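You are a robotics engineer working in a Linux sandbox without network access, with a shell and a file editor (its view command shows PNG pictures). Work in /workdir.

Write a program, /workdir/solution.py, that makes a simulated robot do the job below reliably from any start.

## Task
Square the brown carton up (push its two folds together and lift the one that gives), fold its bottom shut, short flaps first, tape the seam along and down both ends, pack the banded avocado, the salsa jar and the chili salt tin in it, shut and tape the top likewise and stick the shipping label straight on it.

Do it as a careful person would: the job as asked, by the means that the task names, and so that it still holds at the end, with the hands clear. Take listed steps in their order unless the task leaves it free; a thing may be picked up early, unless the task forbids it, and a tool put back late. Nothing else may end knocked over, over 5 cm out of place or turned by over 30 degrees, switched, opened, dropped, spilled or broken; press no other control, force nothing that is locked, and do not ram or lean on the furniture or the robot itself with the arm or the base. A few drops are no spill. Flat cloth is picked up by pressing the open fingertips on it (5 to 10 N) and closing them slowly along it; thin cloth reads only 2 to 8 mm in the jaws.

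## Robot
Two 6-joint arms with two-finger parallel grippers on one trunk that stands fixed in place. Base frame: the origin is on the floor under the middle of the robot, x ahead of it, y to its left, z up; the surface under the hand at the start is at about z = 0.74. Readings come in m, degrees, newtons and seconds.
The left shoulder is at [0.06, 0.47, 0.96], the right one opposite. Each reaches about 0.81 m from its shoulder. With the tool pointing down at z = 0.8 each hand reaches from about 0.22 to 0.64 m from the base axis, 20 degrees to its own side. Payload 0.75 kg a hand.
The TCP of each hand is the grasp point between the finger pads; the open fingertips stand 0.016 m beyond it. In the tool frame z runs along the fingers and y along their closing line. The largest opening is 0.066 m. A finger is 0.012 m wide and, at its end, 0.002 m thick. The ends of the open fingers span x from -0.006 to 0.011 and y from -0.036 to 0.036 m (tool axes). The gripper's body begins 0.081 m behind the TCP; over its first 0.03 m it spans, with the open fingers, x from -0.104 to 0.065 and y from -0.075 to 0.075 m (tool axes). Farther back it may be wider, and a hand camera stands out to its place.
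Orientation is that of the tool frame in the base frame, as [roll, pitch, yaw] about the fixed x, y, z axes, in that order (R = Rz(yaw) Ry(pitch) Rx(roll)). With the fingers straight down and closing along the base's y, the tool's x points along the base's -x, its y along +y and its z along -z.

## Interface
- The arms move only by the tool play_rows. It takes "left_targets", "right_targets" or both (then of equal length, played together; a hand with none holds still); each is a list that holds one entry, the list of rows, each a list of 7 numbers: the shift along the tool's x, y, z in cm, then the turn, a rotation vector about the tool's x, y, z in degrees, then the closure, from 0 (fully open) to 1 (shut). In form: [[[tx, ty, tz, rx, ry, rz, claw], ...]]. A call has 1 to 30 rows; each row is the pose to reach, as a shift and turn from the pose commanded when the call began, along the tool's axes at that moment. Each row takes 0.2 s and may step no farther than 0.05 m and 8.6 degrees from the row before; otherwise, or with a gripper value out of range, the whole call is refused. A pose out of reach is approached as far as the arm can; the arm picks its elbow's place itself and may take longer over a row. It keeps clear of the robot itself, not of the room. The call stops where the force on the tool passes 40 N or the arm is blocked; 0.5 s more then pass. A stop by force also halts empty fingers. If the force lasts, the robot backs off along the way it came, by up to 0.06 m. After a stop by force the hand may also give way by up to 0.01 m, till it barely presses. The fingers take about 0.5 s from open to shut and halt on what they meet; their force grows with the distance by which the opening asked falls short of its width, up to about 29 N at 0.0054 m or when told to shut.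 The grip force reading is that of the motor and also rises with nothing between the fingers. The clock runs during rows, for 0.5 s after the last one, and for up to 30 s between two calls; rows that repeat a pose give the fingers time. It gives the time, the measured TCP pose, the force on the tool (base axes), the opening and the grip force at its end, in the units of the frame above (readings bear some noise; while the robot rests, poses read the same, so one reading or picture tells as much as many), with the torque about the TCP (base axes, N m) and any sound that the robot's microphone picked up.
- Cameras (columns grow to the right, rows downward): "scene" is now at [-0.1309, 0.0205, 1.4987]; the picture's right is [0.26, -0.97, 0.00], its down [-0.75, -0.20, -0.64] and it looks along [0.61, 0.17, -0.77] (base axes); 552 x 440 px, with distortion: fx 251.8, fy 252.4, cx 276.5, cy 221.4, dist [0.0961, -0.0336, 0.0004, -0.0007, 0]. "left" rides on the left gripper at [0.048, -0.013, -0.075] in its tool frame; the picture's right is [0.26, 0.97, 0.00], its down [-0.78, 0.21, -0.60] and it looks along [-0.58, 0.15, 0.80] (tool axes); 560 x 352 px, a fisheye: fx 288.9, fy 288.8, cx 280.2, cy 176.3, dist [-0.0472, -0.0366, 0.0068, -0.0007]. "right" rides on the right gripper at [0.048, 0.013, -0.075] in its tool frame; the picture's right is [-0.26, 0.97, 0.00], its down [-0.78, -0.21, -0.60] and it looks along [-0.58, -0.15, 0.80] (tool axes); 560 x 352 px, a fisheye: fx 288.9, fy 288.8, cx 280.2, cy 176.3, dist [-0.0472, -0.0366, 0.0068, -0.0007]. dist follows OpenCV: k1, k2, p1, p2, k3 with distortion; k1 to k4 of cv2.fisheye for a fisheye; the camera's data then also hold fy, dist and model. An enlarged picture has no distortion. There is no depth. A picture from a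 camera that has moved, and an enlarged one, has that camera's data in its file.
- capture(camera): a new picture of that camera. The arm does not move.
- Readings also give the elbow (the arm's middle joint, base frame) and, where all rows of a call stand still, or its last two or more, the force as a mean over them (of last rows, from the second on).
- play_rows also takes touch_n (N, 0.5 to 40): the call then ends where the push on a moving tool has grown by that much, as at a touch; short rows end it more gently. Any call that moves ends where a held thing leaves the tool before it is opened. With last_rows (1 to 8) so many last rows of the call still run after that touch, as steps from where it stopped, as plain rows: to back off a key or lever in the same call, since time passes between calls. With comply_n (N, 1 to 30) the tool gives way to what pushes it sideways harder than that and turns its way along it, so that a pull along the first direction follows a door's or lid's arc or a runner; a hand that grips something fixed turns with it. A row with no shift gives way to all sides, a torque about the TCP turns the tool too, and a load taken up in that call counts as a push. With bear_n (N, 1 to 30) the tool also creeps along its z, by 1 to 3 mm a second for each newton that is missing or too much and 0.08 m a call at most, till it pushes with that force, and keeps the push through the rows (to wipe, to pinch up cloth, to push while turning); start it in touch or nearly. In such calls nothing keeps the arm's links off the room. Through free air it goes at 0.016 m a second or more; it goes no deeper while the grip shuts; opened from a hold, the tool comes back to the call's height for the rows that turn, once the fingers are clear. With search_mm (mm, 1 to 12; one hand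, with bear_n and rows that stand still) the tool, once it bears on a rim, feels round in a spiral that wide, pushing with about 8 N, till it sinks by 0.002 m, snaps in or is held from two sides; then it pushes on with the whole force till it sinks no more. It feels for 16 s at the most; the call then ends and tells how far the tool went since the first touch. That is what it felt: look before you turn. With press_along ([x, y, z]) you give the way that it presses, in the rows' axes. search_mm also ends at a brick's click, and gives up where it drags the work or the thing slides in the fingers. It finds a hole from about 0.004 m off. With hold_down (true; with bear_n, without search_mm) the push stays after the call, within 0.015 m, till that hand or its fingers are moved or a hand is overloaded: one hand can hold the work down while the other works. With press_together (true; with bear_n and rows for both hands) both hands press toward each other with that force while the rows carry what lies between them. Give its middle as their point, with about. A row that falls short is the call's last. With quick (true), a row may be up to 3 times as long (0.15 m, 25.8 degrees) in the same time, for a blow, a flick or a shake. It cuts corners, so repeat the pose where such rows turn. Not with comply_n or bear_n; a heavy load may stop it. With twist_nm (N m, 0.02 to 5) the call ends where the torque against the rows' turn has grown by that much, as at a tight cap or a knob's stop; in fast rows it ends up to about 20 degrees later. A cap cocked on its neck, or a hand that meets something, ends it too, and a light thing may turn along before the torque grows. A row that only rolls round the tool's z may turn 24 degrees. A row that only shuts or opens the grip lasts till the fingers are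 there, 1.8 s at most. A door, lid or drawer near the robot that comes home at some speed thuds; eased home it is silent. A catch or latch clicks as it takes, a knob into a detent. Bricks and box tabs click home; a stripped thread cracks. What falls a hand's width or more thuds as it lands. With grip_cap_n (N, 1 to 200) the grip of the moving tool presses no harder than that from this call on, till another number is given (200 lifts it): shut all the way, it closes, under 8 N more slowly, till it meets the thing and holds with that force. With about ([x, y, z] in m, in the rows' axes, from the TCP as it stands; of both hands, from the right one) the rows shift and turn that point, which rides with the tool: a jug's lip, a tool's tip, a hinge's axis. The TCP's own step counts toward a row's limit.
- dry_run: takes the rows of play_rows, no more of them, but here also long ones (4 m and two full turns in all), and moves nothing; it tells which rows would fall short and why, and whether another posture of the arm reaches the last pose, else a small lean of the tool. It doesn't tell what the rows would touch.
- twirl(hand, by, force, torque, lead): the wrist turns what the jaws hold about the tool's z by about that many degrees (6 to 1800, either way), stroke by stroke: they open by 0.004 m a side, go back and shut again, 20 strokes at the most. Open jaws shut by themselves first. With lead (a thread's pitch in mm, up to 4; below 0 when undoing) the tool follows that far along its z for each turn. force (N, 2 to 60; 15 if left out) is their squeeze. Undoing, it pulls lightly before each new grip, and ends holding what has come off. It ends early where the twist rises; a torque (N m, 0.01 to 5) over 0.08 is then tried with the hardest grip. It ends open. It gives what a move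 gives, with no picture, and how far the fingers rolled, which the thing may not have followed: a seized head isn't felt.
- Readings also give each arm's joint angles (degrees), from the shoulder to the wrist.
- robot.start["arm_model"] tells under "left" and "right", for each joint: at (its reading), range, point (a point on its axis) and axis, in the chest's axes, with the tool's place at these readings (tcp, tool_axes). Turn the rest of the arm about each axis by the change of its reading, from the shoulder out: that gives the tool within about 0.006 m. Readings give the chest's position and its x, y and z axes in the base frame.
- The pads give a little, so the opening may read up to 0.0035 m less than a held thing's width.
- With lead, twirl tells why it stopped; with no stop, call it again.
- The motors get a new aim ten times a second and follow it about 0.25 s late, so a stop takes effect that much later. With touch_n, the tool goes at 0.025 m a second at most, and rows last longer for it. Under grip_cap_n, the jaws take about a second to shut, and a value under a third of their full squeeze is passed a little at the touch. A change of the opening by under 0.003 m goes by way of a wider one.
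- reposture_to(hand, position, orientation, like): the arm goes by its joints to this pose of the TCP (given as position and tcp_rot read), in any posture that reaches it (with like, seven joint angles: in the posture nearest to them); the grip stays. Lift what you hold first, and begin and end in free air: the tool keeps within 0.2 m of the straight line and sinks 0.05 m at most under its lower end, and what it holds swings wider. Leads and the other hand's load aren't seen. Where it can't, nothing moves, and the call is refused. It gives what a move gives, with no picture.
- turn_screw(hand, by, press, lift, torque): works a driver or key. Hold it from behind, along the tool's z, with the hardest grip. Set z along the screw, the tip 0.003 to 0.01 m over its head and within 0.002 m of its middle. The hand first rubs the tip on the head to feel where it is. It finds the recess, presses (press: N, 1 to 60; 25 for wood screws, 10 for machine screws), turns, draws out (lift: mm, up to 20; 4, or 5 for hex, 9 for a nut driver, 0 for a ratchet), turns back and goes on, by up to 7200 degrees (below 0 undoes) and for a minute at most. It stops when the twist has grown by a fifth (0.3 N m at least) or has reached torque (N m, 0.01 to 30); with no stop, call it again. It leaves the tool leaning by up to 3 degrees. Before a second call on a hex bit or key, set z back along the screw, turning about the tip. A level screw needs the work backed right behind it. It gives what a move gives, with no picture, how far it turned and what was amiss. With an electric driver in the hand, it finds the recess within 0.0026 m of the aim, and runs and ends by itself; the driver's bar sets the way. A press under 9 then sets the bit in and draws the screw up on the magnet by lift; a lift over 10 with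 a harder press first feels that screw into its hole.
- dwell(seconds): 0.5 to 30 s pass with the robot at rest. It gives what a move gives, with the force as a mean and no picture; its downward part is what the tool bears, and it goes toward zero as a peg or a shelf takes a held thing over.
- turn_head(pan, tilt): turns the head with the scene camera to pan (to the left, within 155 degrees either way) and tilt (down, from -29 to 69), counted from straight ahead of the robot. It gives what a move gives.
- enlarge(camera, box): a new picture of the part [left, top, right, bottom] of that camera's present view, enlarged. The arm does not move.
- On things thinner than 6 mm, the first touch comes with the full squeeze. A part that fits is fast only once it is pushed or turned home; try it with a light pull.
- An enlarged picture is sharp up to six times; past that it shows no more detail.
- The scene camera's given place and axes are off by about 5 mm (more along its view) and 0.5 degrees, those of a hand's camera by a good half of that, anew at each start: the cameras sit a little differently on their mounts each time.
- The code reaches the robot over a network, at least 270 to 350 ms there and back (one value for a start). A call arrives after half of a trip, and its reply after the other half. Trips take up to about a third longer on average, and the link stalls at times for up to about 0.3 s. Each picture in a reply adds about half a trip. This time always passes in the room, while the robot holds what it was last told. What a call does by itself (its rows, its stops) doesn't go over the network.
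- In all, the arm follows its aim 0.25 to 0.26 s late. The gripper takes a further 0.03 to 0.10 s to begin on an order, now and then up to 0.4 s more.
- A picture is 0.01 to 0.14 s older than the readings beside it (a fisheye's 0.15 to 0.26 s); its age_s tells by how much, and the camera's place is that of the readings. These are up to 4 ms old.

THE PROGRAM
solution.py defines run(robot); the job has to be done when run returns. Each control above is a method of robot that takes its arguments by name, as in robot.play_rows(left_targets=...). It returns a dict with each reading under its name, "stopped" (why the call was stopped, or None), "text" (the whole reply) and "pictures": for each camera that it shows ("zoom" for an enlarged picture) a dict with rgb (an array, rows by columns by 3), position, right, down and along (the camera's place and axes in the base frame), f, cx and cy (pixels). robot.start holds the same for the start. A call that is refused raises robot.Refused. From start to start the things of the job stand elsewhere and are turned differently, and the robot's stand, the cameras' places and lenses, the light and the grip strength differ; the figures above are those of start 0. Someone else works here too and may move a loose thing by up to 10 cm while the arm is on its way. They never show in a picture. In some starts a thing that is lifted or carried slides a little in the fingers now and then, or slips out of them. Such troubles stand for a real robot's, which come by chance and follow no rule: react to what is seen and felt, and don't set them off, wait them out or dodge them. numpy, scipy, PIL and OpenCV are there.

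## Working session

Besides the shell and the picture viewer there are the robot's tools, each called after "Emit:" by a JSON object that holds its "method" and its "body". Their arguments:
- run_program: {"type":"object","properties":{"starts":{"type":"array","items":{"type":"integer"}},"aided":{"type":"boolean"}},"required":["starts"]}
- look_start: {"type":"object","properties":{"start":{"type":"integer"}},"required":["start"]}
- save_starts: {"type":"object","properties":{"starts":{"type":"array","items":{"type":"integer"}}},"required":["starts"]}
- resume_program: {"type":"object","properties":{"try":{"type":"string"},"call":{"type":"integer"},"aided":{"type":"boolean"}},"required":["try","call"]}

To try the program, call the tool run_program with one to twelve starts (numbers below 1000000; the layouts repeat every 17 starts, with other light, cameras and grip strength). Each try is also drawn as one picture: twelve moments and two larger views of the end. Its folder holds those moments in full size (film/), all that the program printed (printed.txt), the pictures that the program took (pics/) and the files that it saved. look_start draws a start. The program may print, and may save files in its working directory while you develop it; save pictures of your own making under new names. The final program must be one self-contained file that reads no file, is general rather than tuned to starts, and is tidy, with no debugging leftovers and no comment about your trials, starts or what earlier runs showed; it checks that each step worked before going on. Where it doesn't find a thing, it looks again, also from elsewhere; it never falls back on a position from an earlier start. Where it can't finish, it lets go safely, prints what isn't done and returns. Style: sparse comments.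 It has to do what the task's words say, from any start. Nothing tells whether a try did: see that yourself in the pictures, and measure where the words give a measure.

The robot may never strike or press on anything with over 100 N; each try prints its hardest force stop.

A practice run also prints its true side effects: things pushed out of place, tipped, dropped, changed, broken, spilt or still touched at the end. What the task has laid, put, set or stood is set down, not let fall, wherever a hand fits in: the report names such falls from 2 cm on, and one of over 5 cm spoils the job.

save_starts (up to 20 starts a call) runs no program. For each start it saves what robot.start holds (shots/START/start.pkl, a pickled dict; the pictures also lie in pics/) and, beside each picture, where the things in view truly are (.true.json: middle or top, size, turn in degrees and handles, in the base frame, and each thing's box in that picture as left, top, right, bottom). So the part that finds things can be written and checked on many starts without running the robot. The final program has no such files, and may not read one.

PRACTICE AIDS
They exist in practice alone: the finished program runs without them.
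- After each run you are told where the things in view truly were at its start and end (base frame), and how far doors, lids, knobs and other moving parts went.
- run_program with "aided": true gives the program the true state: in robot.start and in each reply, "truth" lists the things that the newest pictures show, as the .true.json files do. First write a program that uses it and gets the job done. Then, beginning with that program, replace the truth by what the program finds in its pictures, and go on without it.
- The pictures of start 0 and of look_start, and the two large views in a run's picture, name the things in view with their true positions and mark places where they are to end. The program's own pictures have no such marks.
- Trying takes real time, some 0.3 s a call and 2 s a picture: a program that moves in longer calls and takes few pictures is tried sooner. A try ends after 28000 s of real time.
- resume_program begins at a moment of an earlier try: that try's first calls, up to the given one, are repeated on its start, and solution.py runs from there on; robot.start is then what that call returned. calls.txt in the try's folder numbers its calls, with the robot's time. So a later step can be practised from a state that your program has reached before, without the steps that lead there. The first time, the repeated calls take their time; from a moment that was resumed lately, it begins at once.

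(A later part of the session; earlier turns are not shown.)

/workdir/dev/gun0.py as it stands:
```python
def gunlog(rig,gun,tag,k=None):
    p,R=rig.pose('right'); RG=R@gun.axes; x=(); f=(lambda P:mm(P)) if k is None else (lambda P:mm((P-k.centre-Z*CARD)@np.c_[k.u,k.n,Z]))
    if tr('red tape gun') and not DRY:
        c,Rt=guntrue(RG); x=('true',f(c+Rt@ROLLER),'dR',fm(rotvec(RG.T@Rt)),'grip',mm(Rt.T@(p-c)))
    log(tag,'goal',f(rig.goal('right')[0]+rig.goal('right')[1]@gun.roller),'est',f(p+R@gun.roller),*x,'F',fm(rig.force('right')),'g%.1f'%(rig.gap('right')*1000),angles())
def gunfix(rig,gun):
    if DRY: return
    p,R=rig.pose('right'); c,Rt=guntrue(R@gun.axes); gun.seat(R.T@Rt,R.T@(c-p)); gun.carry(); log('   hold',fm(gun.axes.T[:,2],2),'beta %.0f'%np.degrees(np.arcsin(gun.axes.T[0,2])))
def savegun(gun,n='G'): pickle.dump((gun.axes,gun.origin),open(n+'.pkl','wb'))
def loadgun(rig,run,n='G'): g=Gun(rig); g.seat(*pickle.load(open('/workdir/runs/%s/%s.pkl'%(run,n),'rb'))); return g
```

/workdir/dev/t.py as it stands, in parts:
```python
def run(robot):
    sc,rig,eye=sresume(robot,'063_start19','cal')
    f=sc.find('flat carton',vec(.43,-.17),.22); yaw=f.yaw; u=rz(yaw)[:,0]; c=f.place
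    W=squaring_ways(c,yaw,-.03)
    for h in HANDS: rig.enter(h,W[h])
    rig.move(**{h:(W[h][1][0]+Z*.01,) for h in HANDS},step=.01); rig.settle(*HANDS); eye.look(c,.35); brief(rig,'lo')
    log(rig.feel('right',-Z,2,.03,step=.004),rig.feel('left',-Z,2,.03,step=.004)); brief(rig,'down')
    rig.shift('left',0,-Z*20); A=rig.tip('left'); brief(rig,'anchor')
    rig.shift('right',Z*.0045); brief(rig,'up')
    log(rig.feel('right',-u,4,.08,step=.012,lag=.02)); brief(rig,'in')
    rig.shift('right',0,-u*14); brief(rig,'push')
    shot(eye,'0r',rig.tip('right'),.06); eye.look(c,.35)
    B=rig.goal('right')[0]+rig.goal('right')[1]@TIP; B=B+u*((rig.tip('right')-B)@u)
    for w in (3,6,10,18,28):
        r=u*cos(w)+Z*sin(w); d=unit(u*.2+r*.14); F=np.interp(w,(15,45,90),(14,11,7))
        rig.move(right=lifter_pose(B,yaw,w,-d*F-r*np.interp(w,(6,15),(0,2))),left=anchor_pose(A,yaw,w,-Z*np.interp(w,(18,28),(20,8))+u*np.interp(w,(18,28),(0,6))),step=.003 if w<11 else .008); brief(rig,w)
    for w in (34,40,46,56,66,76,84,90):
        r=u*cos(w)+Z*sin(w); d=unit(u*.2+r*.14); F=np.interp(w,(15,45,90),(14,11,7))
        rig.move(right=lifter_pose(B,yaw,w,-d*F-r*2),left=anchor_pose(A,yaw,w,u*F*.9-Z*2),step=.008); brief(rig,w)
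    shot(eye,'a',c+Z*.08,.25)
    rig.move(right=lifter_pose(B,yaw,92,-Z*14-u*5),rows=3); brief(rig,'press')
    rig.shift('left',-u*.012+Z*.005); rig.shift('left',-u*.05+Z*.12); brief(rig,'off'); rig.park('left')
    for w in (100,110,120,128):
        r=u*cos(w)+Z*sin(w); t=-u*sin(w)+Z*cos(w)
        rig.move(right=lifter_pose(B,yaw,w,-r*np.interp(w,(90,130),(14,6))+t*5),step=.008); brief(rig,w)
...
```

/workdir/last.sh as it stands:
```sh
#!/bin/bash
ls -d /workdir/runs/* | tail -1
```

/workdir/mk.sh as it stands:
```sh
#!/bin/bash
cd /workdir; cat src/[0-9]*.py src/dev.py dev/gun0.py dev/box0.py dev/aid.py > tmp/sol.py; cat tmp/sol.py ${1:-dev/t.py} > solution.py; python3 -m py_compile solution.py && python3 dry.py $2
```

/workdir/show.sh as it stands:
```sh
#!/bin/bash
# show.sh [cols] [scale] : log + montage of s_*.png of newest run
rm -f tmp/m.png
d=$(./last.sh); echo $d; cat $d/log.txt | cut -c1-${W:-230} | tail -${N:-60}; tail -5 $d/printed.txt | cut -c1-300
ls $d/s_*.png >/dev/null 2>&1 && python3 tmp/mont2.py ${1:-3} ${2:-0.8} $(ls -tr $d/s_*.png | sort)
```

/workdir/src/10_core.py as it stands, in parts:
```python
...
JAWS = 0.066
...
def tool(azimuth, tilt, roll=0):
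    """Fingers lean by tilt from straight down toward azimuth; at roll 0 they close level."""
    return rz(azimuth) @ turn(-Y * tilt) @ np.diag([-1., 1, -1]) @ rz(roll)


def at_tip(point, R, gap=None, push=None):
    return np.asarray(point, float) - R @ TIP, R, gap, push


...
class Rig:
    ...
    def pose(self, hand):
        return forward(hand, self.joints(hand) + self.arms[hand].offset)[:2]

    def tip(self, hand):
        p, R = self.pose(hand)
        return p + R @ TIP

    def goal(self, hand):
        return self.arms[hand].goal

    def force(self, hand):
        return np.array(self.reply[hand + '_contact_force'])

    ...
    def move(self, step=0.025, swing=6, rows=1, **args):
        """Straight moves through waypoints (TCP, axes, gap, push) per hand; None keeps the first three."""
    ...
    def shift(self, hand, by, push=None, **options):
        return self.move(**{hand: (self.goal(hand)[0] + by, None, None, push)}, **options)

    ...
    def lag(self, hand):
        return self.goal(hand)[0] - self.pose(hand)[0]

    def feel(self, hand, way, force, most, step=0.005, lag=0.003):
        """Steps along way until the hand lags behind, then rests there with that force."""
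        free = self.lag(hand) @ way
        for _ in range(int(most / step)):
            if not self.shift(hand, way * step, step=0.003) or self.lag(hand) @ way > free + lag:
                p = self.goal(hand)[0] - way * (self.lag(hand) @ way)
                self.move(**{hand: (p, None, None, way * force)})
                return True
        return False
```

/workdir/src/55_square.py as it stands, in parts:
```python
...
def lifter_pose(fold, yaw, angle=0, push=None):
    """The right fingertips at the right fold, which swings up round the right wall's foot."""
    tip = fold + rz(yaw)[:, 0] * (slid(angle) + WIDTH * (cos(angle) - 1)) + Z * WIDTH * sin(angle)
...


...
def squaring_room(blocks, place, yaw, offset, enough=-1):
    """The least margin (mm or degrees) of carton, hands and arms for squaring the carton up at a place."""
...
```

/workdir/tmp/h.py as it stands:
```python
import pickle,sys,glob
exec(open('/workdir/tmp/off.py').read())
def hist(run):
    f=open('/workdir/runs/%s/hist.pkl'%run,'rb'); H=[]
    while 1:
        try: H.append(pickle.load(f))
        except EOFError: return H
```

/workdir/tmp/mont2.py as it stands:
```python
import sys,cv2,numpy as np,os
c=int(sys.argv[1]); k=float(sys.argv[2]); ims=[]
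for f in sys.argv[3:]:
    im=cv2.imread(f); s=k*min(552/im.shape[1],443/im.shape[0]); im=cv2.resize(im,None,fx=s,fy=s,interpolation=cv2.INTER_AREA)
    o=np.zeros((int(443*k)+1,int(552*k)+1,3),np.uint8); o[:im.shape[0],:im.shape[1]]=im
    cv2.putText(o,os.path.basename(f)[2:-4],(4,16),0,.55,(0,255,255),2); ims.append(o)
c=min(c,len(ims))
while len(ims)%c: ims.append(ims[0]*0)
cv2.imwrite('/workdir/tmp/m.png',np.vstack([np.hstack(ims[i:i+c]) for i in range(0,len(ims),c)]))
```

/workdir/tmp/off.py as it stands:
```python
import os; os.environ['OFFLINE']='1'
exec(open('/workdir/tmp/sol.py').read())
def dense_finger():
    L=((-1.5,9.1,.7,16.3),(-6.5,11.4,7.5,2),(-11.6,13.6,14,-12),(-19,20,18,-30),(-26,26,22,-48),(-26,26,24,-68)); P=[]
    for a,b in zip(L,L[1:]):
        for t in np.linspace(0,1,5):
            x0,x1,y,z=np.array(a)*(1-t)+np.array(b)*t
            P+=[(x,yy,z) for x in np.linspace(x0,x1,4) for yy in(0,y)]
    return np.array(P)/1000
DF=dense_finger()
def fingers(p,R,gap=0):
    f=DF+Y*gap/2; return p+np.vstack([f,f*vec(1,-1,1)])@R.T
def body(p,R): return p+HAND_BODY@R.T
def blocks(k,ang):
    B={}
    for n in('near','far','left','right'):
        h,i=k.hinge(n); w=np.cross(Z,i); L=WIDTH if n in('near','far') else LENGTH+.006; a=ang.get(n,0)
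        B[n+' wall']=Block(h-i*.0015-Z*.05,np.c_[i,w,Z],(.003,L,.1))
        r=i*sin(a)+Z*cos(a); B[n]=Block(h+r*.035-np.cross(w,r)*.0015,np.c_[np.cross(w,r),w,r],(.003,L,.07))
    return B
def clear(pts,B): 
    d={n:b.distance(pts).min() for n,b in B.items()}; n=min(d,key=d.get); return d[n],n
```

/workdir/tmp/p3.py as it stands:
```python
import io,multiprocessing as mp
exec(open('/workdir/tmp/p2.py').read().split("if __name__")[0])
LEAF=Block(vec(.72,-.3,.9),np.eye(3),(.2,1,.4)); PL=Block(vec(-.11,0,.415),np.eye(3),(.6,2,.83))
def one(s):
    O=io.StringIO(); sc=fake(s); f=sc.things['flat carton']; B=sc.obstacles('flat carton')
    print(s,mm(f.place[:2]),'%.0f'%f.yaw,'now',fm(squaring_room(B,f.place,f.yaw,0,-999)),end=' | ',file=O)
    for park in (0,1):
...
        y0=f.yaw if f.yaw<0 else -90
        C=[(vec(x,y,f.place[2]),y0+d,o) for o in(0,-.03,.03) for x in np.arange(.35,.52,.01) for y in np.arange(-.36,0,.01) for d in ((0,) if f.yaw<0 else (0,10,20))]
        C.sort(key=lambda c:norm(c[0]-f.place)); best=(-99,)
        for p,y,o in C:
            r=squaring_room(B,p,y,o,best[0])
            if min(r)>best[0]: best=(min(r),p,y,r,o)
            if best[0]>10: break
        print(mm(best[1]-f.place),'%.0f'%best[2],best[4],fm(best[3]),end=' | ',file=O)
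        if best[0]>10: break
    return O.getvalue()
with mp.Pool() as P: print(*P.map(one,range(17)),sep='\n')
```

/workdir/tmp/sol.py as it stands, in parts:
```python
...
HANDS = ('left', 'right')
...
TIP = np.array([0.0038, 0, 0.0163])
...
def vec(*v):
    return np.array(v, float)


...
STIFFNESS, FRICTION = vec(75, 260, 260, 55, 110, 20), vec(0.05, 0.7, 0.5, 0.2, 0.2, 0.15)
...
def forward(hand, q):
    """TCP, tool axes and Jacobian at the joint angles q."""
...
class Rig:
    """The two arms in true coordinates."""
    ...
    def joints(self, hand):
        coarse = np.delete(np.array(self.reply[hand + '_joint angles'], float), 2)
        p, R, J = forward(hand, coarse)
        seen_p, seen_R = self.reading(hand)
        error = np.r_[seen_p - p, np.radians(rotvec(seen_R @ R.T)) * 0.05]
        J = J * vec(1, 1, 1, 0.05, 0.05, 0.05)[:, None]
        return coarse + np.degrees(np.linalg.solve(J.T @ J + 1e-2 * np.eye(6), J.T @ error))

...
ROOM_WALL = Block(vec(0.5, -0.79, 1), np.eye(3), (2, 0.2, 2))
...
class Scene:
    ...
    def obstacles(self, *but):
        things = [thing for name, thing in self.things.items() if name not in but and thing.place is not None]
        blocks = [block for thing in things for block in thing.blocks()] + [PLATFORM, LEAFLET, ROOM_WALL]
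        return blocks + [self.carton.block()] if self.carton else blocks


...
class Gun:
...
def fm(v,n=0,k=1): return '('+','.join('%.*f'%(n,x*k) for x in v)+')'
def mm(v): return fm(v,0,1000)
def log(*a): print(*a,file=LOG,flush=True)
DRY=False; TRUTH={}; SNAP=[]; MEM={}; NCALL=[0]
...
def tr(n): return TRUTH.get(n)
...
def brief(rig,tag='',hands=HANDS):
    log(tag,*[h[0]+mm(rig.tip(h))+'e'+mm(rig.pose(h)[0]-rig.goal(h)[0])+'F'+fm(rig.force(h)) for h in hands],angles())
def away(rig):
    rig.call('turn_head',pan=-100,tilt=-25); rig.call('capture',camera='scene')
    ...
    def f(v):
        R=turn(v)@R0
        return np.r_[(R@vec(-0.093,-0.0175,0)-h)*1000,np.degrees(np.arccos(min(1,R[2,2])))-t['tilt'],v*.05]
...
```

Emit:
{"method": "resume_program", "body": {"try": "063_start19", "call": 44, "aided": true}}

```text
start 19: the program ran to its end; ended at 164 s after 77 calls; force stops 0; side effects: none; picture: runs/074_start19/film.png
truly, at the start (base frame, m): brown carton middle [0.379, -0.045, 0.742], turned -72.0 degrees; banded avocado middle [0.366, 0.208, 0.772], turned -95.0 degrees; brown carton inside top [0.337, -0.059, 0.813], turned -72.0 degrees; salsa jar middle [0.441, 0.253, 0.778], turned -95.0 degrees; chili salt tin middle [0.433, 0.164, 0.761], turned -95.0 degrees; shipping label middle [0.558, 0.145, 0.815], turned -108.0 degrees; goods tray middle [0.403, 0.212, 0.746], turned -95.0 degrees; brown carton left bottom flap middle [0.291, -0.042, 0.748], turned to 0.0 degrees (shut 90.0, open 0.0); brown carton front bottom flap middle [0.297, -0.071, 0.742], turned to 0.0 degrees (shut 90.0, open 0.0); brown carton left wall middle [0.37, -0.016, 0.748], turned to 2.0 degrees (shut 90.0, open 0.0); label feeder middle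 [0.583, 0.137, 0.777], turned -108.0 degrees; brown carton back bottom flap middle [0.339, -0.205, 0.751], turned to 0.0 degrees (shut 90.0, open 0.0); brown carton back wall middle [0.422, -0.178, 0.751], turned to 178.0 degrees (shut 90.0, open 0.0); brown carton left top flap middle [0.449, 0.009, 0.748], turned to 0.0 degrees (shut 90.0, open 0.0); brown carton front top flap middle [0.461, -0.019, 0.742], turned to 0.0 degrees (shut 90.0, open 0.0); brown carton back top flap middle [0.504, -0.152, 0.751], turned to 0.0 degrees (shut 90.0, open 0.0)
truly, at the end (base frame, m): brown carton middle [0.379, -0.045, 0.742], turned -72.0 degrees; banded avocado middle [0.366, 0.208, 0.772], turned -95.0 degrees; brown carton inside top [0.337, -0.059, 0.813], turned -72.0 degrees; salsa jar middle [0.441, 0.253, 0.778], turned -95.0 degrees; chili salt tin middle [0.433, 0.164, 0.761], turned -95.0 degrees; shipping label middle [0.558, 0.145, 0.815], turned -108.0 degrees; red tape gun middle [0.472, -0.421, 0.769], turned 12.0 degrees; brown carton right bottom flap middle [0.352, -0.232, 0.744], turned to -0.0 degrees (shut 90.0, open 0.0); brown carton back bottom flap middle [0.339, -0.205, 0.751], turned to 0.0 degrees (shut 90.0, open 0.0); goods tray middle [0.403, 0.212, 0.746], turned -95.0 degrees
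truly, parts that move: brown carton left bottom flap turns from 90 (shut) to 0 (open) degrees: 0 at the start, 0 to 0 on the way, 0 at the end; brown carton front bottom flap turns from 90 (shut) to 0 (open) degrees: 0 at the start, 0 to 0 on the way, 0 at the end; brown carton left wall turns from 90 (shut) to 0 (open) degrees: 2 at the start, 2 to 2 on the way, 2 at the end; brown carton back bottom flap turns from 90 (shut) to 0 (open) degrees: 0 at the start, 0 to 0 on the way, 0 at the end; brown carton back wall turns from 90 (shut) to 0 (open) degrees: 178 at the start, 178 to 178 on the way, 178 at the end; brown carton left top flap turns from 90 (shut) to 0 (open) degrees: 0 at the start, 0 to 0 on the way, 0 at the end; brown carton front top flap turns from 90 (shut) to 0 (open) degrees: 0 at the start, 0 to 0 on the way, 0 at the end; brown carton back top flap turns from 90 (shut) to 0 (open) degrees: 0 at the start, 0 to 0 on the way, 0 at the end
```

```bash
cd /workdir; W=170 ./show.sh 4 .7
```

```text
/workdir/runs/074_start19
lo l(321,53,753)e(2,-1,0)F(-1,2,-2) r(429,-297,754)e(-0,1,1)F(2,0,-6) C(379,-45,742) y-72 t0 w=2
True True
down l(321,52,743)e(1,-1,0)F(4,-6,-4) r(426,-298,748)e(-4,-0,-0)F(5,1,-6) C(379,-45,742) y-72 t0 w=2
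anchor l(321,53,743)e(1,-0,-0)F(3,-4,29) r(425,-298,749)e(-4,-0,-0)F(5,2,-6) C(379,-45,742) y-72 t0 w=2
up l(321,53,743)e(1,-0,-0)F(3,-3,28) r(430,-297,755)e(0,1,2)F(0,-0,-7) C(379,-45,742) y-72 t0 w=2
False
in l(321,53,743)e(1,-0,-0)F(0,-1,24) r(409,-226,755)e(1,3,2)F(-6,-2,3) C(379,-45,742) y-72 t0 w=2
push l(321,53,743)e(1,-0,-0)F(1,-1,24) r(392,-195,760)e(-15,34,6)F(0,0,-3) C(379,-45,742) y-72 t0 w=2
3 l(321,53,743)e(-0,-0,-0)F(-3,5,25) r(374,-161,766)e(-22,32,5)F(1,1,-6) C(379,-45,742) y-72 t0 w=2
6 l(321,53,743)e(0,-0,-0)F(-4,5,27) r(376,-159,772)e(-20,33,4)F(0,1,-7) C(379,-45,742) y-72 t0 w=2
10 l(321,53,743)e(0,-0,-0)F(-4,5,26) r(374,-155,783)e(-21,35,5)F(4,2,-5) C(379,-45,742) y-72 t0 w=2
18 l(321,53,743)e(0,-0,-0)F(-3,4,27) r(369,-150,800)e(-25,36,3)F(0,1,-7) C(379,-45,742) y-72 t0 w=2
28 l(321,48,745)e(-0,-5,2)F(-0,2,-1) r(367,-143,821)e(-24,34,2)F(0,2,-6) C(379,-45,742) y-72 t0 w=2
34 l(323,33,756)e(-0,-12,6)F(2,0,-7) r(365,-138,833)e(-24,32,1)F(0,2,-6) C(379,-45,742) y-72 t0 w=2
40 l(325,26,765)e(-1,-11,7)F(1,-0,-6) r(362,-132,844)e(-24,30,1)F(1,2,-5) C(379,-45,742) y-72 t0 w=2
46 l(327,23,775)e(-1,-9,6)F(-0,0,-7) r(360,-126,856)e(-23,27,2)F(-0,1,-5) C(379,-45,742) y-72 t0 w=2
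56 l(327,17,777)e(-2,-8,5)F(6,-9,-5) r(361,-122,871)e(-20,24,1)F(4,3,-5) C(379,-45,742) y-72 t0 w=2
66 l(327,12,777)e(-4,-8,2)F(6,-9,-5) r(360,-118,880)e(-19,19,-1)F(1,1,-6) C(379,-45,742) y-72 t0 w=2
76 l(329,7,778)e(-4,-7,2)F(6,-8,-5) r(358,-112,885)e(-17,14,-4)F(1,0,-6) C(379,-45,742) y-72 t0 w=2
84 l(329,9,777)e(-4,-6,1)F(5,-8,-6) r(355,-98,889)e(-16,14,-4)F(-6,-6,2) C(379,-45,742) y-72 t0 w=2
90 l(328,13,776)e(-4,-5,-0)F(5,-8,-6) r(354,-86,890)e(-13,12,-3)F(-7,-5,0) C(379,-45,742) y-72 t0 w=2
press l(328,13,776)e(-4,-5,0)F(6,-7,-6) r(350,-89,875)e(-15,4,-18)F(-2,-1,3) C(379,-45,742) y-72 t0 w=2
off l(315,76,898)e(2,-1,-2)F(5,-7,-4) r(349,-89,875)e(-16,4,-18)F(-0,-1,2) C(379,-45,742) y-72 t0 w=2
100 l(292,468,1062)e(-2,-2,-0)F(4,-1,-1) r(348,-73,877)e(-11,2,-14)F(-5,-4,2) C(379,-45,742) y-72 t0 w=2
110 l(292,468,1062)e(-2,-2,-0)F(4,-1,-1) r(345,-55,872)e(-7,-3,-13)F(-5,-6,1) C(379,-45,742) y-72 t0 w=2
120 l(292,468,1062)e(-2,-2,-0)F(4,0,-1) r(342,-34,864)e(-4,-3,-10)F(-4,-6,2) C(379,-45,742) y-72 t0 w=2
128 l(292,468,1062)e(-2,-2,-0)F(4,-0,-1) r(336,-18,855)e(-5,-2,-8)F(-5,-7,2) C(379,-45,742) y-72 t0 w=2
80 l(292,468,1063)e(-2,-2,0)F(2,-0,-1) r(370,-117,895)e(-4,4,2)F(8,6,-2) C(379,-45,742) y-72 t0 w=2
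free l(292,468,1063)e(-2,-2,0)F(3,0,0) r(294,-473,1063)e(-1,-3,0)F(6,1,2) C(379,-45,742) y-72 t0
(346,-100,814)
  carton (325,-57,814) y-74.1 s7.1 (-1,2,4,4) 0.33  | 
MARK sq call 116 t 158.8
```

```bash
cd /workdir; cat > tmp/q1.py <<'EOF'
exec(open('/workdir/tmp/h.py').read())
for run,a,b in(('074_start19',8,34),('031_start0',3,20)):
  H=hist(run); print(run)
  for i,(n,args,r,A) in list(enumerate(H))[a:b]:
    for h in HANDS:
        if h+'_targets' in args:
            rig=Rig.__new__(Rig); rig.reply=r; q,aim,drag,trim,push,off=A[h]; qq=rig.joints(h)+off
            p,R,J=forward(h,qq); g=forward(h,q); C=J[:3]@np.diag(1/STIFFNESS)@J[:3].T
            print(i,h[0],'goal',fm(g[0]+g[1]@TIP,1,1000),'z %.1f'%((p+R@TIP)[2]*1000),'dq',fm(qq-q,2),'drag',fm(drag[1:3],2),'F',fm(r[h+'_contact_force']),'push',fm(push),'k %.1f'%(.001/C[2,2]))
EOF
python3 tmp/q1.py
```

```text
074_start19
8 l goal (319.7,53.2,753.0) z 752.9 dq (-0.03,0.11,-0.19,-0.47,-0.05,0.36) drag (-0.14,-0.38) F (-2,1,-3) push (0,0,0) k 0.8
8 r goal (429.4,-298.0,753.0) z 750.6 dq (0.03,0.10,0.50,0.10,-0.31,-0.03) drag (-0.70,0.50) F (8,2,-6) push (0,0,0) k 1.3
9 r goal (429.4,-298.0,753.0) z 753.6 dq (0.02,-0.09,0.10,0.48,0.01,-0.64) drag (-0.70,-0.50) F (2,0,-6) push (0,0,0) k 1.3
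10 r goal (429.4,-298.0,749.0) z 751.3 dq (0.06,-0.17,-0.26,0.27,0.12,-0.19) drag (0.70,-0.50) F (-7,-2,3) push (0,0,0) k 1.2
11 r goal (429.4,-298.0,745.0) z 748.8 dq (0.04,-0.32,-0.39,0.28,0.08,-0.24) drag (0.70,-0.50) F (-3,-2,5) push (0,0,0) k 1.2
12 r goal (429.4,-298.0,748.8) z 748.1 dq (0.07,-0.21,0.69,0.51,-0.39,-0.48) drag (-0.70,0.50) F (8,2,-6) push (0,0,-2) k 1.3
13 l goal (319.7,53.2,749.0) z 751.1 dq (-0.02,-0.06,-0.36,0.09,0.18,-0.06) drag (0.70,-0.50) F (-4,5,4) push (0,0,0) k 0.8
14 l goal (319.7,53.2,745.0) z 747.1 dq (-0.03,-0.03,-0.43,0.12,0.21,-0.20) drag (0.70,-0.50) F (-3,4,4) push (0,0,0) k 0.8
15 l goal (319.7,53.2,741.0) z 743.2 dq (-0.04,-0.03,-0.44,-0.04,0.12,-0.00) drag (0.70,-0.50) F (-3,5,3) push (0,0,0) k 0.8
16 l goal (319.7,53.2,737.0) z 742.9 dq (-0.08,-0.54,-0.41,-0.12,0.52,0.11) drag (0.70,-0.50) F (-8,11,15) push (0,0,0) k 0.8
17 l goal (319.7,53.2,742.9) z 743.2 dq (-0.05,0.06,-0.10,0.35,-0.22,-0.38) drag (-0.70,0.50) F (4,-6,-4) push (0,0,-2) k 0.8
18 l goal (319.7,53.2,742.9) z 742.8 dq (-0.03,0.09,-0.15,-0.24,-0.05,0.02) drag (0.70,0.50) F (3,-4,29) push (0,0,-20) k 0.8
19 r goal (429.4,-298.0,753.3) z 755.1 dq (0.06,-0.14,-0.19,0.08,0.34,0.14) drag (-0.70,-0.44) F (0,-0,-7) push (0,0,0) k 1.2
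20 r goal (425.8,-286.6,753.3) z 755.8 dq (0.27,-0.15,-0.29,0.54,0.14,-0.11) drag (-0.70,0.16) F (9,2,-5) push (0,0,0) k 1.2
21 r goal (422.2,-275.1,753.3) z 756.9 dq (0.26,-0.24,-0.47,0.22,0.42,0.32) drag (-0.48,-0.34) F (-1,-0,-4) push (0,0,0) k 1.2
22 r goal (418.7,-263.7,753.3) z 757.7 dq (0.19,-0.31,-0.57,0.35,-0.38,-0.11) drag (0.26,-0.50) F (-2,-1,1) push (0,0,0) k 1.2
23 r goal (415.1,-252.2,753.3) z 755.9 dq (0.24,-0.08,-0.48,0.42,-0.10,0.15) drag (0.70,-0.50) F (-5,-2,1) push (0,0,0) k 1.2
24 r goal (411.5,-240.8,753.3) z 755.6 dq (0.09,-0.16,-0.24,0.44,-0.06,-0.13) drag (0.70,-0.50) F (-4,-3,3) push (0,0,0) k 1.2
25 r goal (407.9,-229.3,753.3) z 755.4 dq (0.14,-0.12,-0.26,0.39,-0.01,0.05) drag (0.70,-0.50) F (-6,-2,3) push (0,0,0) k 1.1
26 r goal (407.9,-229.3,753.3) z 759.9 dq (4.31,-0.16,-0.86,2.58,0.52,-0.16) drag (-0.41,-0.50) F (0,0,-3) push (-4,13,0) k 1.1
27 l goal (320.7,52.9,742.8) z 742.8 dq (0.00,0.12,-0.37,-0.34,0.63,0.18) drag (0.70,-0.50) F (-3,5,25) push (0,0,-20) k 0.8
27 r goal (396.6,-192.9,760.6) z 765.8 dq (4.51,-0.29,-0.37,1.91,0.35,0.13) drag (-0.52,-0.50) F (1,1,-6) push (-4,13,-0) k 1.1
28 l goal (320.7,52.9,742.8) z 742.8 dq (-0.01,0.12,-0.38,-0.33,0.63,0.10) drag (0.70,-0.50) F (-4,5,27) push (0,0,-20) k 0.8
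28 r goal (396.4,-192.4,767.9) z 772.5 dq (4.42,0.01,-0.67,2.36,0.22,-0.10) drag (-0.70,-0.50) F (0,1,-7) push (-4,13,-1) k 1.0
29 l goal (320.7,52.9,742.8) z 742.8 dq (-0.01,0.12,-0.38,-0.33,0.63,0.10) drag (0.70,-0.50) F (-4,5,26) push (0,0,-20) k 0.8
29 r goal (396.0,-191.1,777.6) z 782.6 dq (4.77,-0.00,-0.73,2.40,-0.04,-0.10) drag (-0.70,-0.50) F (4,2,-5) push (-4,14,-1) k 1.0
30 l goal (320.7,52.9,742.8) z 742.8 dq (-0.01,0.12,-0.38,-0.33,0.63,0.10) drag (0.70,-0.50) F (-3,4,27) push (0,0,-20) k 0.8
30 r goal (394.6,-186.5,796.5) z 799.7 dq (4.89,0.17,-0.43,2.85,-0.05,-0.18) drag (-0.70,-0.50) F (0,1,-7) push (-5,15,-2) k 1.0
31 l goal (320.7,52.9,742.8) z 745.2 dq (0.33,0.09,-0.67,0.15,0.04,-0.32) drag (-0.70,-0.50) F (-0,2,-1) push (2,-6,-8) k 0.8
31 r goal (391.7,-177.4,819.0) z 820.9 dq (4.70,0.51,-0.65,2.51,0.08,-0.42) drag (-0.70,-0.50) F (0,2,-6) push (-4,14,-3) k 1.0
32 l goal (323.3,44.8,749.9) z 755.8 dq (0.86,-0.00,-0.94,-0.00,-1.04,0.13) drag (-0.70,-0.50) F (2,0,-7) push (3,-10,-2) k 0.7
32 r goal (389.5,-170.2,831.5) z 832.7 dq (4.57,0.68,-0.78,2.06,0.33,-0.14) drag (-0.70,-0.50) F (0,2,-6) push (-4,13,-4) k 0.9
33 l goal (325.3,38.3,758.6) z 765.3 dq (0.88,-0.16,-0.73,0.05,-1.23,0.11) drag (-0.70,-0.50) F (1,-0,-6) push (3,-10,-2) k 0.7
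33 r goal (386.9,-161.8,843.2) z 844.3 dq (4.45,0.49,-0.50,1.74,0.14,-0.08) drag (-0.70,-0.50) F (1,2,-5) push (-4,12,-5) k 0.9
031_start0
3 l goal (361.0,52.0,754.0) z 752.1 dq (0.01,0.16,0.05,-0.49,-0.07,0.73) drag (0.70,0.50) F (1,-0,3) push (0,0,0) k 0.8
3 r goal (367.5,-320.0,756.0) z 756.6 dq (0.02,0.03,-0.34,-0.72,0.35,1.28) drag (0.70,-0.50) F (-7,-1,8) push (0,0,0) k 1.7
4 r goal (367.5,-320.0,751.0) z 752.1 dq (0.18,0.08,-0.31,-0.07,0.48,1.24) drag (0.70,-0.50) F (-5,-0,8) push (0,0,0) k 1.7
5 r goal (367.5,-320.0,746.0) z 749.9 dq (0.15,-0.51,-0.18,-0.27,0.47,1.87) drag (0.70,-0.50) F (-8,-1,20) push (0,0,0) k 1.7
6 r goal (367.5,-320.0,749.8) z 750.5 dq (0.18,-0.14,0.18,0.24,0.04,-0.38) drag (-0.70,0.50) F (6,1,-3) push (0,0,-2) k 1.7
7 l goal (361.0,52.0,749.0) z 747.4 dq (0.03,0.11,0.17,0.41,0.07,-0.42) drag (0.70,0.33) F (-0,1,3) push (0,0,0) k 0.8
8 l goal (361.0,52.0,744.0) z 744.6 dq (0.01,-0.19,0.23,0.13,0.15,-0.05) drag (0.70,-0.03) F (-4,6,8) push (0,0,0) k 0.8
9 l goal (361.0,52.0,744.6) z 744.4 dq (0.08,-0.11,0.22,-0.21,0.08,-0.18) drag (0.70,0.50) F (1,-0,10) push (0,0,-2) k 0.8
10 l goal (361.2,40.0,744.6) z 744.5 dq (-0.65,-0.08,0.07,-0.61,0.16,0.71) drag (0.70,-0.50) F (-8,13,12) push (0,0,-2) k 0.7
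11 l goal (366.0,44.8,744.5) z 744.3 dq (0.00,-0.04,0.04,-0.65,0.00,-0.72) drag (0.70,0.50) F (2,-3,25) push (0,0,-20) k 0.7
12 r goal (367.2,-308.0,749.8) z 750.8 dq (-0.35,-0.17,-0.09,-0.22,-0.03,0.67) drag (0.35,-0.50) F (-5,-3,8) push (0,0,-2) k 1.7
13 r goal (367.0,-296.0,749.8) z 748.8 dq (-0.66,0.17,-0.17,-0.46,-0.08,0.57) drag (0.70,-0.50) F (-5,-3,11) push (0,0,-2) k 1.6
14 r goal (366.8,-284.0,749.8) z 748.3 dq (-1.44,0.15,-0.17,-0.75,-0.28,0.78) drag (0.70,-0.50) F (-5,-7,10) push (0,0,-2) k 1.6
15 r goal (366.6,-272.0,749.8) z 747.5 dq (-3.18,-0.05,0.25,-1.20,-0.61,0.84) drag (0.70,-0.50) F (-8,-15,12) push (0,0,-2) k 1.6
16 r goal (367.0,-292.6,749.8) z 751.9 dq (-0.18,-0.36,0.05,0.31,-0.09,-0.48) drag (-0.70,0.50) F (8,-2,-5) push (-0,4,0) k 1.6
17 r goal (367.0,-292.6,749.8) z 753.6 dq (-0.24,-0.43,-0.17,0.10,0.41,1.01) drag (0.22,-0.50) F (-6,-15,8) push (-0,14,-2) k 1.6
18 r goal (367.0,-292.5,749.8) z 753.8 dq (-0.20,-0.40,-0.25,0.29,0.44,1.10) drag (-0.70,-0.50) F (-2,-15,-2) push (-0,14,1) k 1.6
19 r goal (367.0,-292.5,754.8) z 758.2 dq (-0.25,-0.31,-0.17,0.31,0.53,-0.11) drag (-0.70,0.50) F (8,-11,-7) push (-0,14,1) k 1.6
```

```bash
cd /workdir; python3 - <<'EOF'
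p='/workdir/src/10_core.py'; s=open(p).read()
a=s.index("    def feel(self")
s=s[:a]+'''    def feel(self, hand, way, force, most, step=0.004):
        """Steps along way until the hand gets no farther, then rests there with that force."""
        push = self.arms[hand].push
        for k in range(int(most / step)):
            before = self.pose(hand)[0]
            if not self.shift(hand, way * step, push, step=0.004) or k and (self.pose(hand)[0] - before) @ way < step / 4:
                self.shift(hand, -way * (self.lag(hand) @ way), push + way * force)
                return True
        return False
'''
open(p,'w').write(s)
p='/workdir/src/55_square.py'; s=open(p).read()
s=s.replace("""    return at_tip(tip, tool(yaw + 180, np.interp(angle, (15, 60), (17, 35)), 180), 0, push)""","""    R = tool(yaw + 180, np.interp(angle, (0, 3, 15, 60), (3.3, 12, 15, 35)), 90)
    return at_tip(tip - R[:, 1] * JAWS / 2, R, JAWS, push)""")
s=s.replace('"""The right fingertips at the right fold,','"""The right hand\'s rear fingertip at the right fold,')
open(p,'w').write(s)
p='/workdir/dev/t.py'; s=open(p).read()
s=s.replace("rig.move(**{h:(W[h][1][0]+Z*.01,) for h in HANDS},step=.01)","rig.move(left=(W['left'][1][0]+Z*.01,),right=(W['right'][1][0]+Z*.018-u*.004,),step=.01)")
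s=s.replace("    rig.shift('right',Z*.0045); brief(rig,'up')\n","").replace("4,.08,step=.012,lag=.02","4,.06,step=.012")
s=s.replace("rig.shift('right',0,-u*14)","rig.shift('right',0,-u*14-Z)")
s=s.replace("B=rig.goal('right')[0]+rig.goal('right')[1]@TIP; B=B+u*((rig.tip('right')-B)@u)","B=rig.goal('right')[0]+rig.goal('right')[1]@(TIP+Y*JAWS/2); B=B-u*(rig.lag('right')@u); log(mm(B),mm(rig.goal('right')[1][:,1]))")
s=s.replace("for w in (3,6,","for w in (1,3,6,")
s=s.replace("    for w in (34,40","    if not DRY and tr('brown carton left wall')['now']<15: return away(rig)\n    for w in (34,40")
open(p,'w').write(s)
EOF
./mk.sh; python3 -c "
exec(open('tmp/off.py').read()); print(tool(90,3,90)[:,1])"
```

```text
calls 87
[-0.      0.9986  0.0523]
```

```bash
cd /workdir; sed -i 's/at_tip(tip - R\[:, 1\] \* JAWS \/ 2/at_tip(tip + R[:, 1] * JAWS \/ 2/' src/55_square.py; sed -i 's/(TIP+Y\*JAWS\/2)/(TIP-Y*JAWS\/2)/' dev/t.py; ./mk.sh
```

```text
calls 87
```

Emit:
{"method": "resume_program", "body": {"try": "063_start19", "call": 44, "aided": true}}

```text
start 19: the program ran to its end; ended at 126 s after 54 calls; force stops 0; side effects: none; picture: runs/075_start19/film.png
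truly, at the start (base frame, m): brown carton middle [0.379, -0.045, 0.742], turned -72.0 degrees; banded avocado middle [0.366, 0.208, 0.772], turned -95.0 degrees; brown carton inside top [0.337, -0.059, 0.813], turned -72.0 degrees; salsa jar middle [0.441, 0.253, 0.778], turned -95.0 degrees; chili salt tin middle [0.433, 0.164, 0.761], turned -95.0 degrees; shipping label middle [0.558, 0.145, 0.815], turned -108.0 degrees; goods tray middle [0.403, 0.212, 0.746], turned -95.0 degrees; brown carton left bottom flap middle [0.291, -0.042, 0.748], turned to 0.0 degrees (shut 90.0, open 0.0); brown carton front bottom flap middle [0.297, -0.071, 0.742], turned to 0.0 degrees (shut 90.0, open 0.0); brown carton left wall middle [0.37, -0.016, 0.748], turned to 2.0 degrees (shut 90.0, open 0.0); label feeder middle [0.583, 0.137, 0.777], turned -108.0 degrees; brown carton back bottom flap middle [0.339, -0.205, 0.751], turned to 0.0 degrees (shut 90.0, open 0.0); brown carton back wall middle [0.422, -0.178, 0.751], turned to 178.0 degrees (shut 90.0, open 0.0); brown carton left top flap middle [0.449, 0.009, 0.748], turned to 0.0 degrees (shut 90.0, open 0.0); brown carton front top flap middle [0.461, -0.019, 0.742], turned to 0.0 degrees (shut 90.0, open 0.0); brown carton back top flap middle [0.504, -0.152, 0.751], turned to 0.0 degrees (shut 90.0, open 0.0)
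truly, at the end (base frame, m): brown carton middle [0.379, -0.04, 0.742], turned -70.0 degrees; banded avocado middle [0.366, 0.208, 0.772], turned -95.0 degrees; brown carton inside top [0.337, -0.056, 0.813], turned -70.0 degrees; salsa jar middle [0.441, 0.253, 0.778], turned -95.0 degrees; chili salt tin middle [0.433, 0.164, 0.761], turned -95.0 degrees; shipping label middle [0.558, 0.145, 0.815], turned -108.0 degrees; brown carton left wall middle [0.368, -0.012, 0.748], turned to 2.0 degrees (shut 90.0, open 0.0); brown carton left bottom flap middle [0.291, -0.041, 0.748], turned to 0.0 degrees (shut 90.0, open 0.0); brown carton back bottom flap middle [0.346, -0.201, 0.751], turned to 0.0 degrees (shut 90.0, open 0.0); brown carton back wall middle [0.427, -0.172, 0.751], turned to 178.0 degrees (shut 90.0, open 0.0); brown carton front bottom flap middle [0.298, -0.07, 0.742], turned to 0.0 degrees (shut 90.0, open 0.0); brown carton left top flap middle [0.445, 0.016, 0.748], turned to 0.0 degrees (shut 90.0, open 0.0); brown carton front top flap middle [0.46, -0.011, 0.742], turned to -0.0 degrees (shut 90.0, open 0.0); brown carton back top flap middle [0.508, -0.142, 0.751], turned to 0.0 degrees (shut 90.0, open 0.0); goods tray middle [0.403, 0.212, 0.746], turned -95.0 degrees; label feeder middle [0.583, 0.137, 0.777], turned -108.0 degrees
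truly, parts that move: brown carton left bottom flap turns from 90 (shut) to 0 (open) degrees: 0 at the start, 0 to 0 on the way, 0 at the end; brown carton front bottom flap turns from 90 (shut) to 0 (open) degrees: 0 at the start, 0 to 0 on the way, 0 at the end; brown carton left wall turns from 90 (shut) to 0 (open) degrees: 2 at the start, 2 to 2 on the way, 2 at the end; brown carton back bottom flap turns from 90 (shut) to 0 (open) degrees: 0 at the start, 0 to 0 on the way, 0 at the end; brown carton back wall turns from 90 (shut) to 0 (open) degrees: 178 at the start, 178 to 178 on the way, 178 at the end; brown carton left top flap turns from 90 (shut) to 0 (open) degrees: 0 at the start, 0 to 0 on the way, 0 at the end; brown carton front top flap turns from 90 (shut) to 0 (open) degrees: 0 at the start, 0 to 0 on the way, -0 at the end; brown carton back top flap turns from 90 (shut) to 0 (open) degrees: 0 at the start, 0 to 0 on the way, 0 at the end
```

```bash
cd /workdir; W=170 ./show.sh 4 .7
```

```text
/workdir/runs/075_start19
lo l(319,55,753)e(-1,1,-0)F(5,-8,-6) r(418,-263,762)e(-1,-0,-1)F(6,4,-5) C(379,-45,742) y-72 t0 w=2
True True
down l(320,52,743)e(0,-1,0)F(5,-6,-5) r(416,-263,749)e(-2,-0,1)F(2,1,-2) C(379,-45,745) y-72 t2 w=2
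anchor l(320,54,743)e(0,0,-0)F(6,-8,22) r(416,-263,749)e(-2,-0,1)F(2,1,-2) C(379,-45,745) y-72 t2 w=2
False
in l(320,54,743)e(-0,1,-0)F(4,-5,24) r(414,-224,750)e(14,-18,2)F(-5,-13,11) C(378,-36,745) y-71 t2 w=2
push l(320,54,743)e(-0,1,-0)F(3,-4,24) r(384,-173,754)e(-16,32,6)F(1,-1,-2) C(379,-36,745) y-71 t2 w=2
(400,-203,746) (-298,953,58)
1 l(320,54,743)e(-0,1,-0)F(1,-3,19) r(368,-137,757)e(-22,34,5)F(-5,-5,2) C(379,-35,745) y-71 t2 w=2
3 l(319,54,743)e(-1,1,-0)F(1,-1,22) r(366,-140,762)e(-24,32,1)F(8,7,-5) C(379,-36,742) y-71 t0 w=2
6 l(319,54,743)e(-1,1,-0)F(1,-2,22) r(364,-140,769)e(-26,31,1)F(7,7,-7) C(379,-36,742) y-71 t0 w=2
10 l(319,54,743)e(-1,1,-0)F(2,-2,22) r(362,-139,779)e(-27,31,1)F(7,7,-6) C(379,-36,742) y-71 t0 w=2
18 l(319,54,743)e(-1,1,-0)F(1,-1,22) r(356,-136,796)e(-31,30,-2)F(1,1,-6) C(379,-36,742) y-71 t0 w=2
28 l(319,49,746)e(-1,-5,3)F(-2,3,-2) r(356,-128,820)e(-29,29,-3)F(2,2,-6) C(379,-40,742) y-70 t0 w=2
```

```bash
cd /workdir
python3 - <<'EOF'
p='/workdir/src/55_square.py'; s=open(p).read()
s=s.replace("""    R = tool(yaw + 180, np.interp(angle, (0, 3, 15, 60), (3.3, 12, 15, 35)), 90)
    return at_tip(tip + R[:, 1] * JAWS / 2, R, JAWS, push)""","""    return at_tip(tip, tool(yaw + 180, 35, 90), 0.011, push)""")
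s=s.replace('"""The right hand\'s rear fingertip at the right fold,','"""The right fingertips at the right fold,')
open(p,'w').write(s)
p='/workdir/tmp/p3.py'; s=open(p).read()
s=s.replace("for park in (0,1):","for park in (0,-.54,-.6,-.66):").replace("if park: g=sc.things['tape gun']; g.place=vec(.44,min(g.place[1],-.56),g.place[2]); g.yaw=5; B=sc.obstacles('flat carton')",
"g=sc.things['tape gun']\n        if park and park>g.place[1]-.02: continue\n        if park: g.place=vec(.44,park,g.place[2]); g.yaw=5; B=[b for b in sc.obstacles('flat carton') if b is not ROOM_WALL]")
s=s.replace("print(mm(best[1]-f.place),'%.0f'%best[2],best[4],fm(best[3]),","print(park,*((mm((best[1]-f.place)[:2]),best[4],fm(best[3][:4])) if best[0]>3 else ('%.0f'%best[0],)),").replace("'now',fm(squaring_room(B,f.place,f.yaw,0,-999)),","").replace("best[0]>10","best[0]>9")
open(p,'w').write(s)
p='/workdir/dev/t.py'; s=open(p).read()
s=s.replace("W['right'][1][0]+Z*.018-u*.004","W['right'][1][0]+Z*.012").replace("(TIP-Y*JAWS/2)","TIP").replace("for w in (1,3,6,","for w in (0,2,4,8,").replace("-u*14-Z)","-u*14-Z*2)").replace("10,18,28","18,28")
open(p,'w').write(s)
EOF
./mk.sh; time python3 tmp/p3.py
```

```text
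calls 87
0 (364,-135) -89 | 0 (76,25) -0.03 (8,8,9,28) | -0.54 (-4,5) 0.03 (32,18,47,28) | 
1 (385,-275) -81 | 0 -1 | -0.6 (-15,15) -0.03 (9,12,8,16) | -0.66 (-5,-5) -0.03 (25,19,22,10) | 
2 (401,-112) -72 | 0 -7 | -0.54 (-1,2) 0 (11,17,32,34) | 
3 (426,-78) -86 | 0 (-36,8) -0.03 (16,18,10,37) | 
4 (451,-264) -65 | 0 (-31,74) -0.03 (19,25,11,24) | 
5 (476,-272) -104 | 0 (-96,22) -0.03 (17,6,28,3) | -0.66 (-96,22) -0.03 (17,6,28,3) | 
6 (370,-179) -107 | 0 (10,-1) 0 (10,12,18,11) | 
7 (489,-247) -89 | 0 (-139,-33) -0.03 (22,10,10,11) | 
8 (440,-215) -91 | 0 -4 | -0.54 -1 | -0.6 (-70,-55) -0.03 (42,15,25,10) | 
9 (391,-263) -82 | 0 -1 | -0.54 (-31,33) -0.03 (7,19,8,22) | -0.6 (-21,3) -0.03 (17,22,13,15) | 
10 (370,-299) -97 | 0 (-10,39) -0.03 (14,24,25,11) | 
11 (341,-133) -108 | 0 (39,13) -0.03 (7,8,13,24) | -0.54 (49,-37) -0.03 (18,12,23,16) | 
12 (407,-185) -90 | 0 -4 | -0.54 -2 | -0.6 (-37,-85) -0.03 (45,10,25,11) | 
13 (531,-220) -67 | 0 -1 | -0.54 0 | -0.6 (-101,0) -0.03 (18,41,10,18) | 
14 (443,-13) 51 | 0 (-63,-27) 0 (12,19,14,36) | 
15 (397,-270) -79 | 0 -9 | -0.54 -1 | -0.6 0 | -0.66 (-17,-10) -0.03 (11,31,16,10) | 
16 (361,-274) -100 | 0 (-1,14) -0.03 (6,27,25,9) | -0.66 (-1,14) -0.03 (6,27,25,9) | 
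real	1m35.465s
user	3m1.604s
sys	0m0.113s
```

Emit:
{"method": "resume_program", "body": {"try": "063_start19", "call": 44, "aided": true}}

```text
start 19: the program ran to its end; ended at 123 s after 53 calls; force stops 1, the hardest at 48 N; side effects: none; picture: runs/076_start19/film.png
truly, at the start (base frame, m): brown carton middle [0.379, -0.045, 0.742], turned -72.0 degrees; banded avocado middle [0.366, 0.208, 0.772], turned -95.0 degrees; brown carton inside top [0.337, -0.059, 0.813], turned -72.0 degrees; salsa jar middle [0.441, 0.253, 0.778], turned -95.0 degrees; chili salt tin middle [0.433, 0.164, 0.761], turned -95.0 degrees; shipping label middle [0.558, 0.145, 0.815], turned -108.0 degrees; goods tray middle [0.403, 0.212, 0.746], turned -95.0 degrees; brown carton left bottom flap middle [0.291, -0.042, 0.748], turned to 0.0 degrees (shut 90.0, open 0.0); brown carton front bottom flap middle [0.297, -0.071, 0.742], turned to 0.0 degrees (shut 90.0, open 0.0); brown carton left wall middle [0.37, -0.016, 0.748], turned to 2.0 degrees (shut 90.0, open 0.0); label feeder middle [0.583, 0.137, 0.777], turned -108.0 degrees; brown carton back bottom flap middle [0.339, -0.205, 0.751], turned to 0.0 degrees (shut 90.0, open 0.0); brown carton back wall middle [0.422, -0.178, 0.751], turned to 178.0 degrees (shut 90.0, open 0.0); brown carton left top flap middle [0.449, 0.009, 0.748], turned to 0.0 degrees (shut 90.0, open 0.0); brown carton front top flap middle [0.461, -0.019, 0.742], turned to 0.0 degrees (shut 90.0, open 0.0); brown carton back top flap middle [0.504, -0.152, 0.751], turned to 0.0 degrees (shut 90.0, open 0.0)
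truly, at the end (base frame, m): brown carton middle [0.379, -0.041, 0.742], turned -73.0 degrees; banded avocado middle [0.366, 0.208, 0.772], turned -95.0 degrees; brown carton inside top [0.336, -0.054, 0.813], turned -73.0 degrees; salsa jar middle [0.441, 0.253, 0.778], turned -95.0 degrees; chili salt tin middle [0.433, 0.164, 0.761], turned -95.0 degrees; shipping label middle [0.558, 0.145, 0.815], turned -108.0 degrees; brown carton back wall middle [0.42, -0.175, 0.751], turned to 178.0 degrees (shut 90.0, open 0.0); brown carton left wall middle [0.37, -0.012, 0.748], turned to 2.0 degrees (shut 90.0, open 0.0); brown carton back bottom flap middle [0.338, -0.2, 0.751], turned to 0.0 degrees (shut 90.0, open 0.0); brown carton left bottom flap middle [0.291, -0.037, 0.748], turned to 0.0 degrees (shut 90.0, open 0.0); brown carton front bottom flap middle [0.296, -0.067, 0.742], turned to 0.1 degrees (shut 90.0, open 0.0); brown carton left top flap middle [0.449, 0.012, 0.748], turned to 0.0 degrees (shut 90.0, open 0.0); brown carton back top flap middle [0.503, -0.149, 0.751], turned to 0.0 degrees (shut 90.0, open 0.0); brown carton front top flap middle [0.461, -0.016, 0.742], turned to 0.0 degrees (shut 90.0, open 0.0); red tape gun middle [0.446, -0.336, 0.769], turned 13.0 degrees; goods tray middle [0.403, 0.212, 0.746], turned -95.0 degrees
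truly, parts that move: brown carton left bottom flap turns from 90 (shut) to 0 (open) degrees: 0 at the start, 0 to 0 on the way, 0 at the end; brown carton front bottom flap turns from 90 (shut) to 0 (open) degrees: 0 at the start, 0 to 0.1 on the way, 0.1 at the end; brown carton left wall turns from 90 (shut) to 0 (open) degrees: 2 at the start, 2 to 2 on the way, 2 at the end; brown carton back bottom flap turns from 90 (shut) to 0 (open) degrees: 0 at the start, 0 to 0 on the way, 0 at the end; brown carton back wall turns from 90 (shut) to 0 (open) degrees: 178 at the start, 178 to 178 on the way, 178 at the end; brown carton left top flap turns from 90 (shut) to 0 (open) degrees: 0 at the start, 0 to 0 on the way, 0 at the end; brown carton front top flap turns from 90 (shut) to 0 (open) degrees: 0 at the start, 0 to 0 on the way, 0 at the end; brown carton back top flap turns from 90 (shut) to 0 (open) degrees: 0 at the start, 0 to 0 on the way, 0 at the end
```

```bash
cd /workdir; W=170 ./show.sh 4 .7
```

```text
/workdir/runs/076_start19
   #66 stopped in row 1 (right hand): the force on the tool passed its limit at 48 N (the readings are from after the stop); the commanded pose is now the measured one
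lo l(319,52,754)e(0,0,0)F(2,-3,0) r(435,-296,763)e(0,0,0)F(-1,-1,3) C(379,-45,742) y-72 t0 w=2
True True
down l(320,51,749)e(1,-0,4)F(5,-5,-7) r(432,-297,763)e(-2,-1,1)F(6,2,16) C(380,-47,742) y-72 t0 w=2
anchor l(317,57,743)e(-2,6,-2)F(0,0,16) r(432,-297,763)e(-3,-1,1)F(6,1,16) C(380,-47,742) y-72 t0 w=2
False
in l(317,57,743)e(-2,6,-2)F(0,-0,17) r(423,-254,762)e(5,-15,0)F(6,-4,16) C(380,-47,742) y-72 t0 w=2
push l(317,58,743)e(-2,6,-2)F(0,-0,17) r(405,-225,765)e(-12,14,2)F(0,-5,19) C(380,-47,742) y-72 t0 w=2
(412,-222,762) (-253,782,570)
0 l(316,59,743)e(-1,1,0)F(7,-10,6) r(404,-209,765)e(-8,14,3)F(-4,-8,26) C(380,-46,742) y-72 t0 w=2
2 l(316,59,743)e(-1,2,0)F(6,-10,5) r(397,-206,766)e(-15,17,-2)F(7,-1,7) C(379,-42,742) y-72 t0 w=2
4 l(316,59,743)e(-1,2,0)F(6,-9,5) r(390,-203,765)e(-21,19,-7)F(6,0,2) C(379,-41,742) y-73 t0 w=2
8 l(315,59,743)e(-1,2,0)F(6,-10,5) r(380,-199,767)e(-31,23,-15)F(6,2,-7) C(379,-41,742) y-73 t0 w=2
18 l(315,59,743)e(-1,2,0)F(6,-9,4) r(378,-190,790)e(-31,26,-16)F(1,1,-6) C(379,-41,742) y-73 t0 w=2
28 l(317,52,747)e(-0,-5,5)F(1,-1,-4) r(378,-185,812)e(-28,23,-16)F(0,1,-6) C(379,-41,742) y-73 t0 w=2
```

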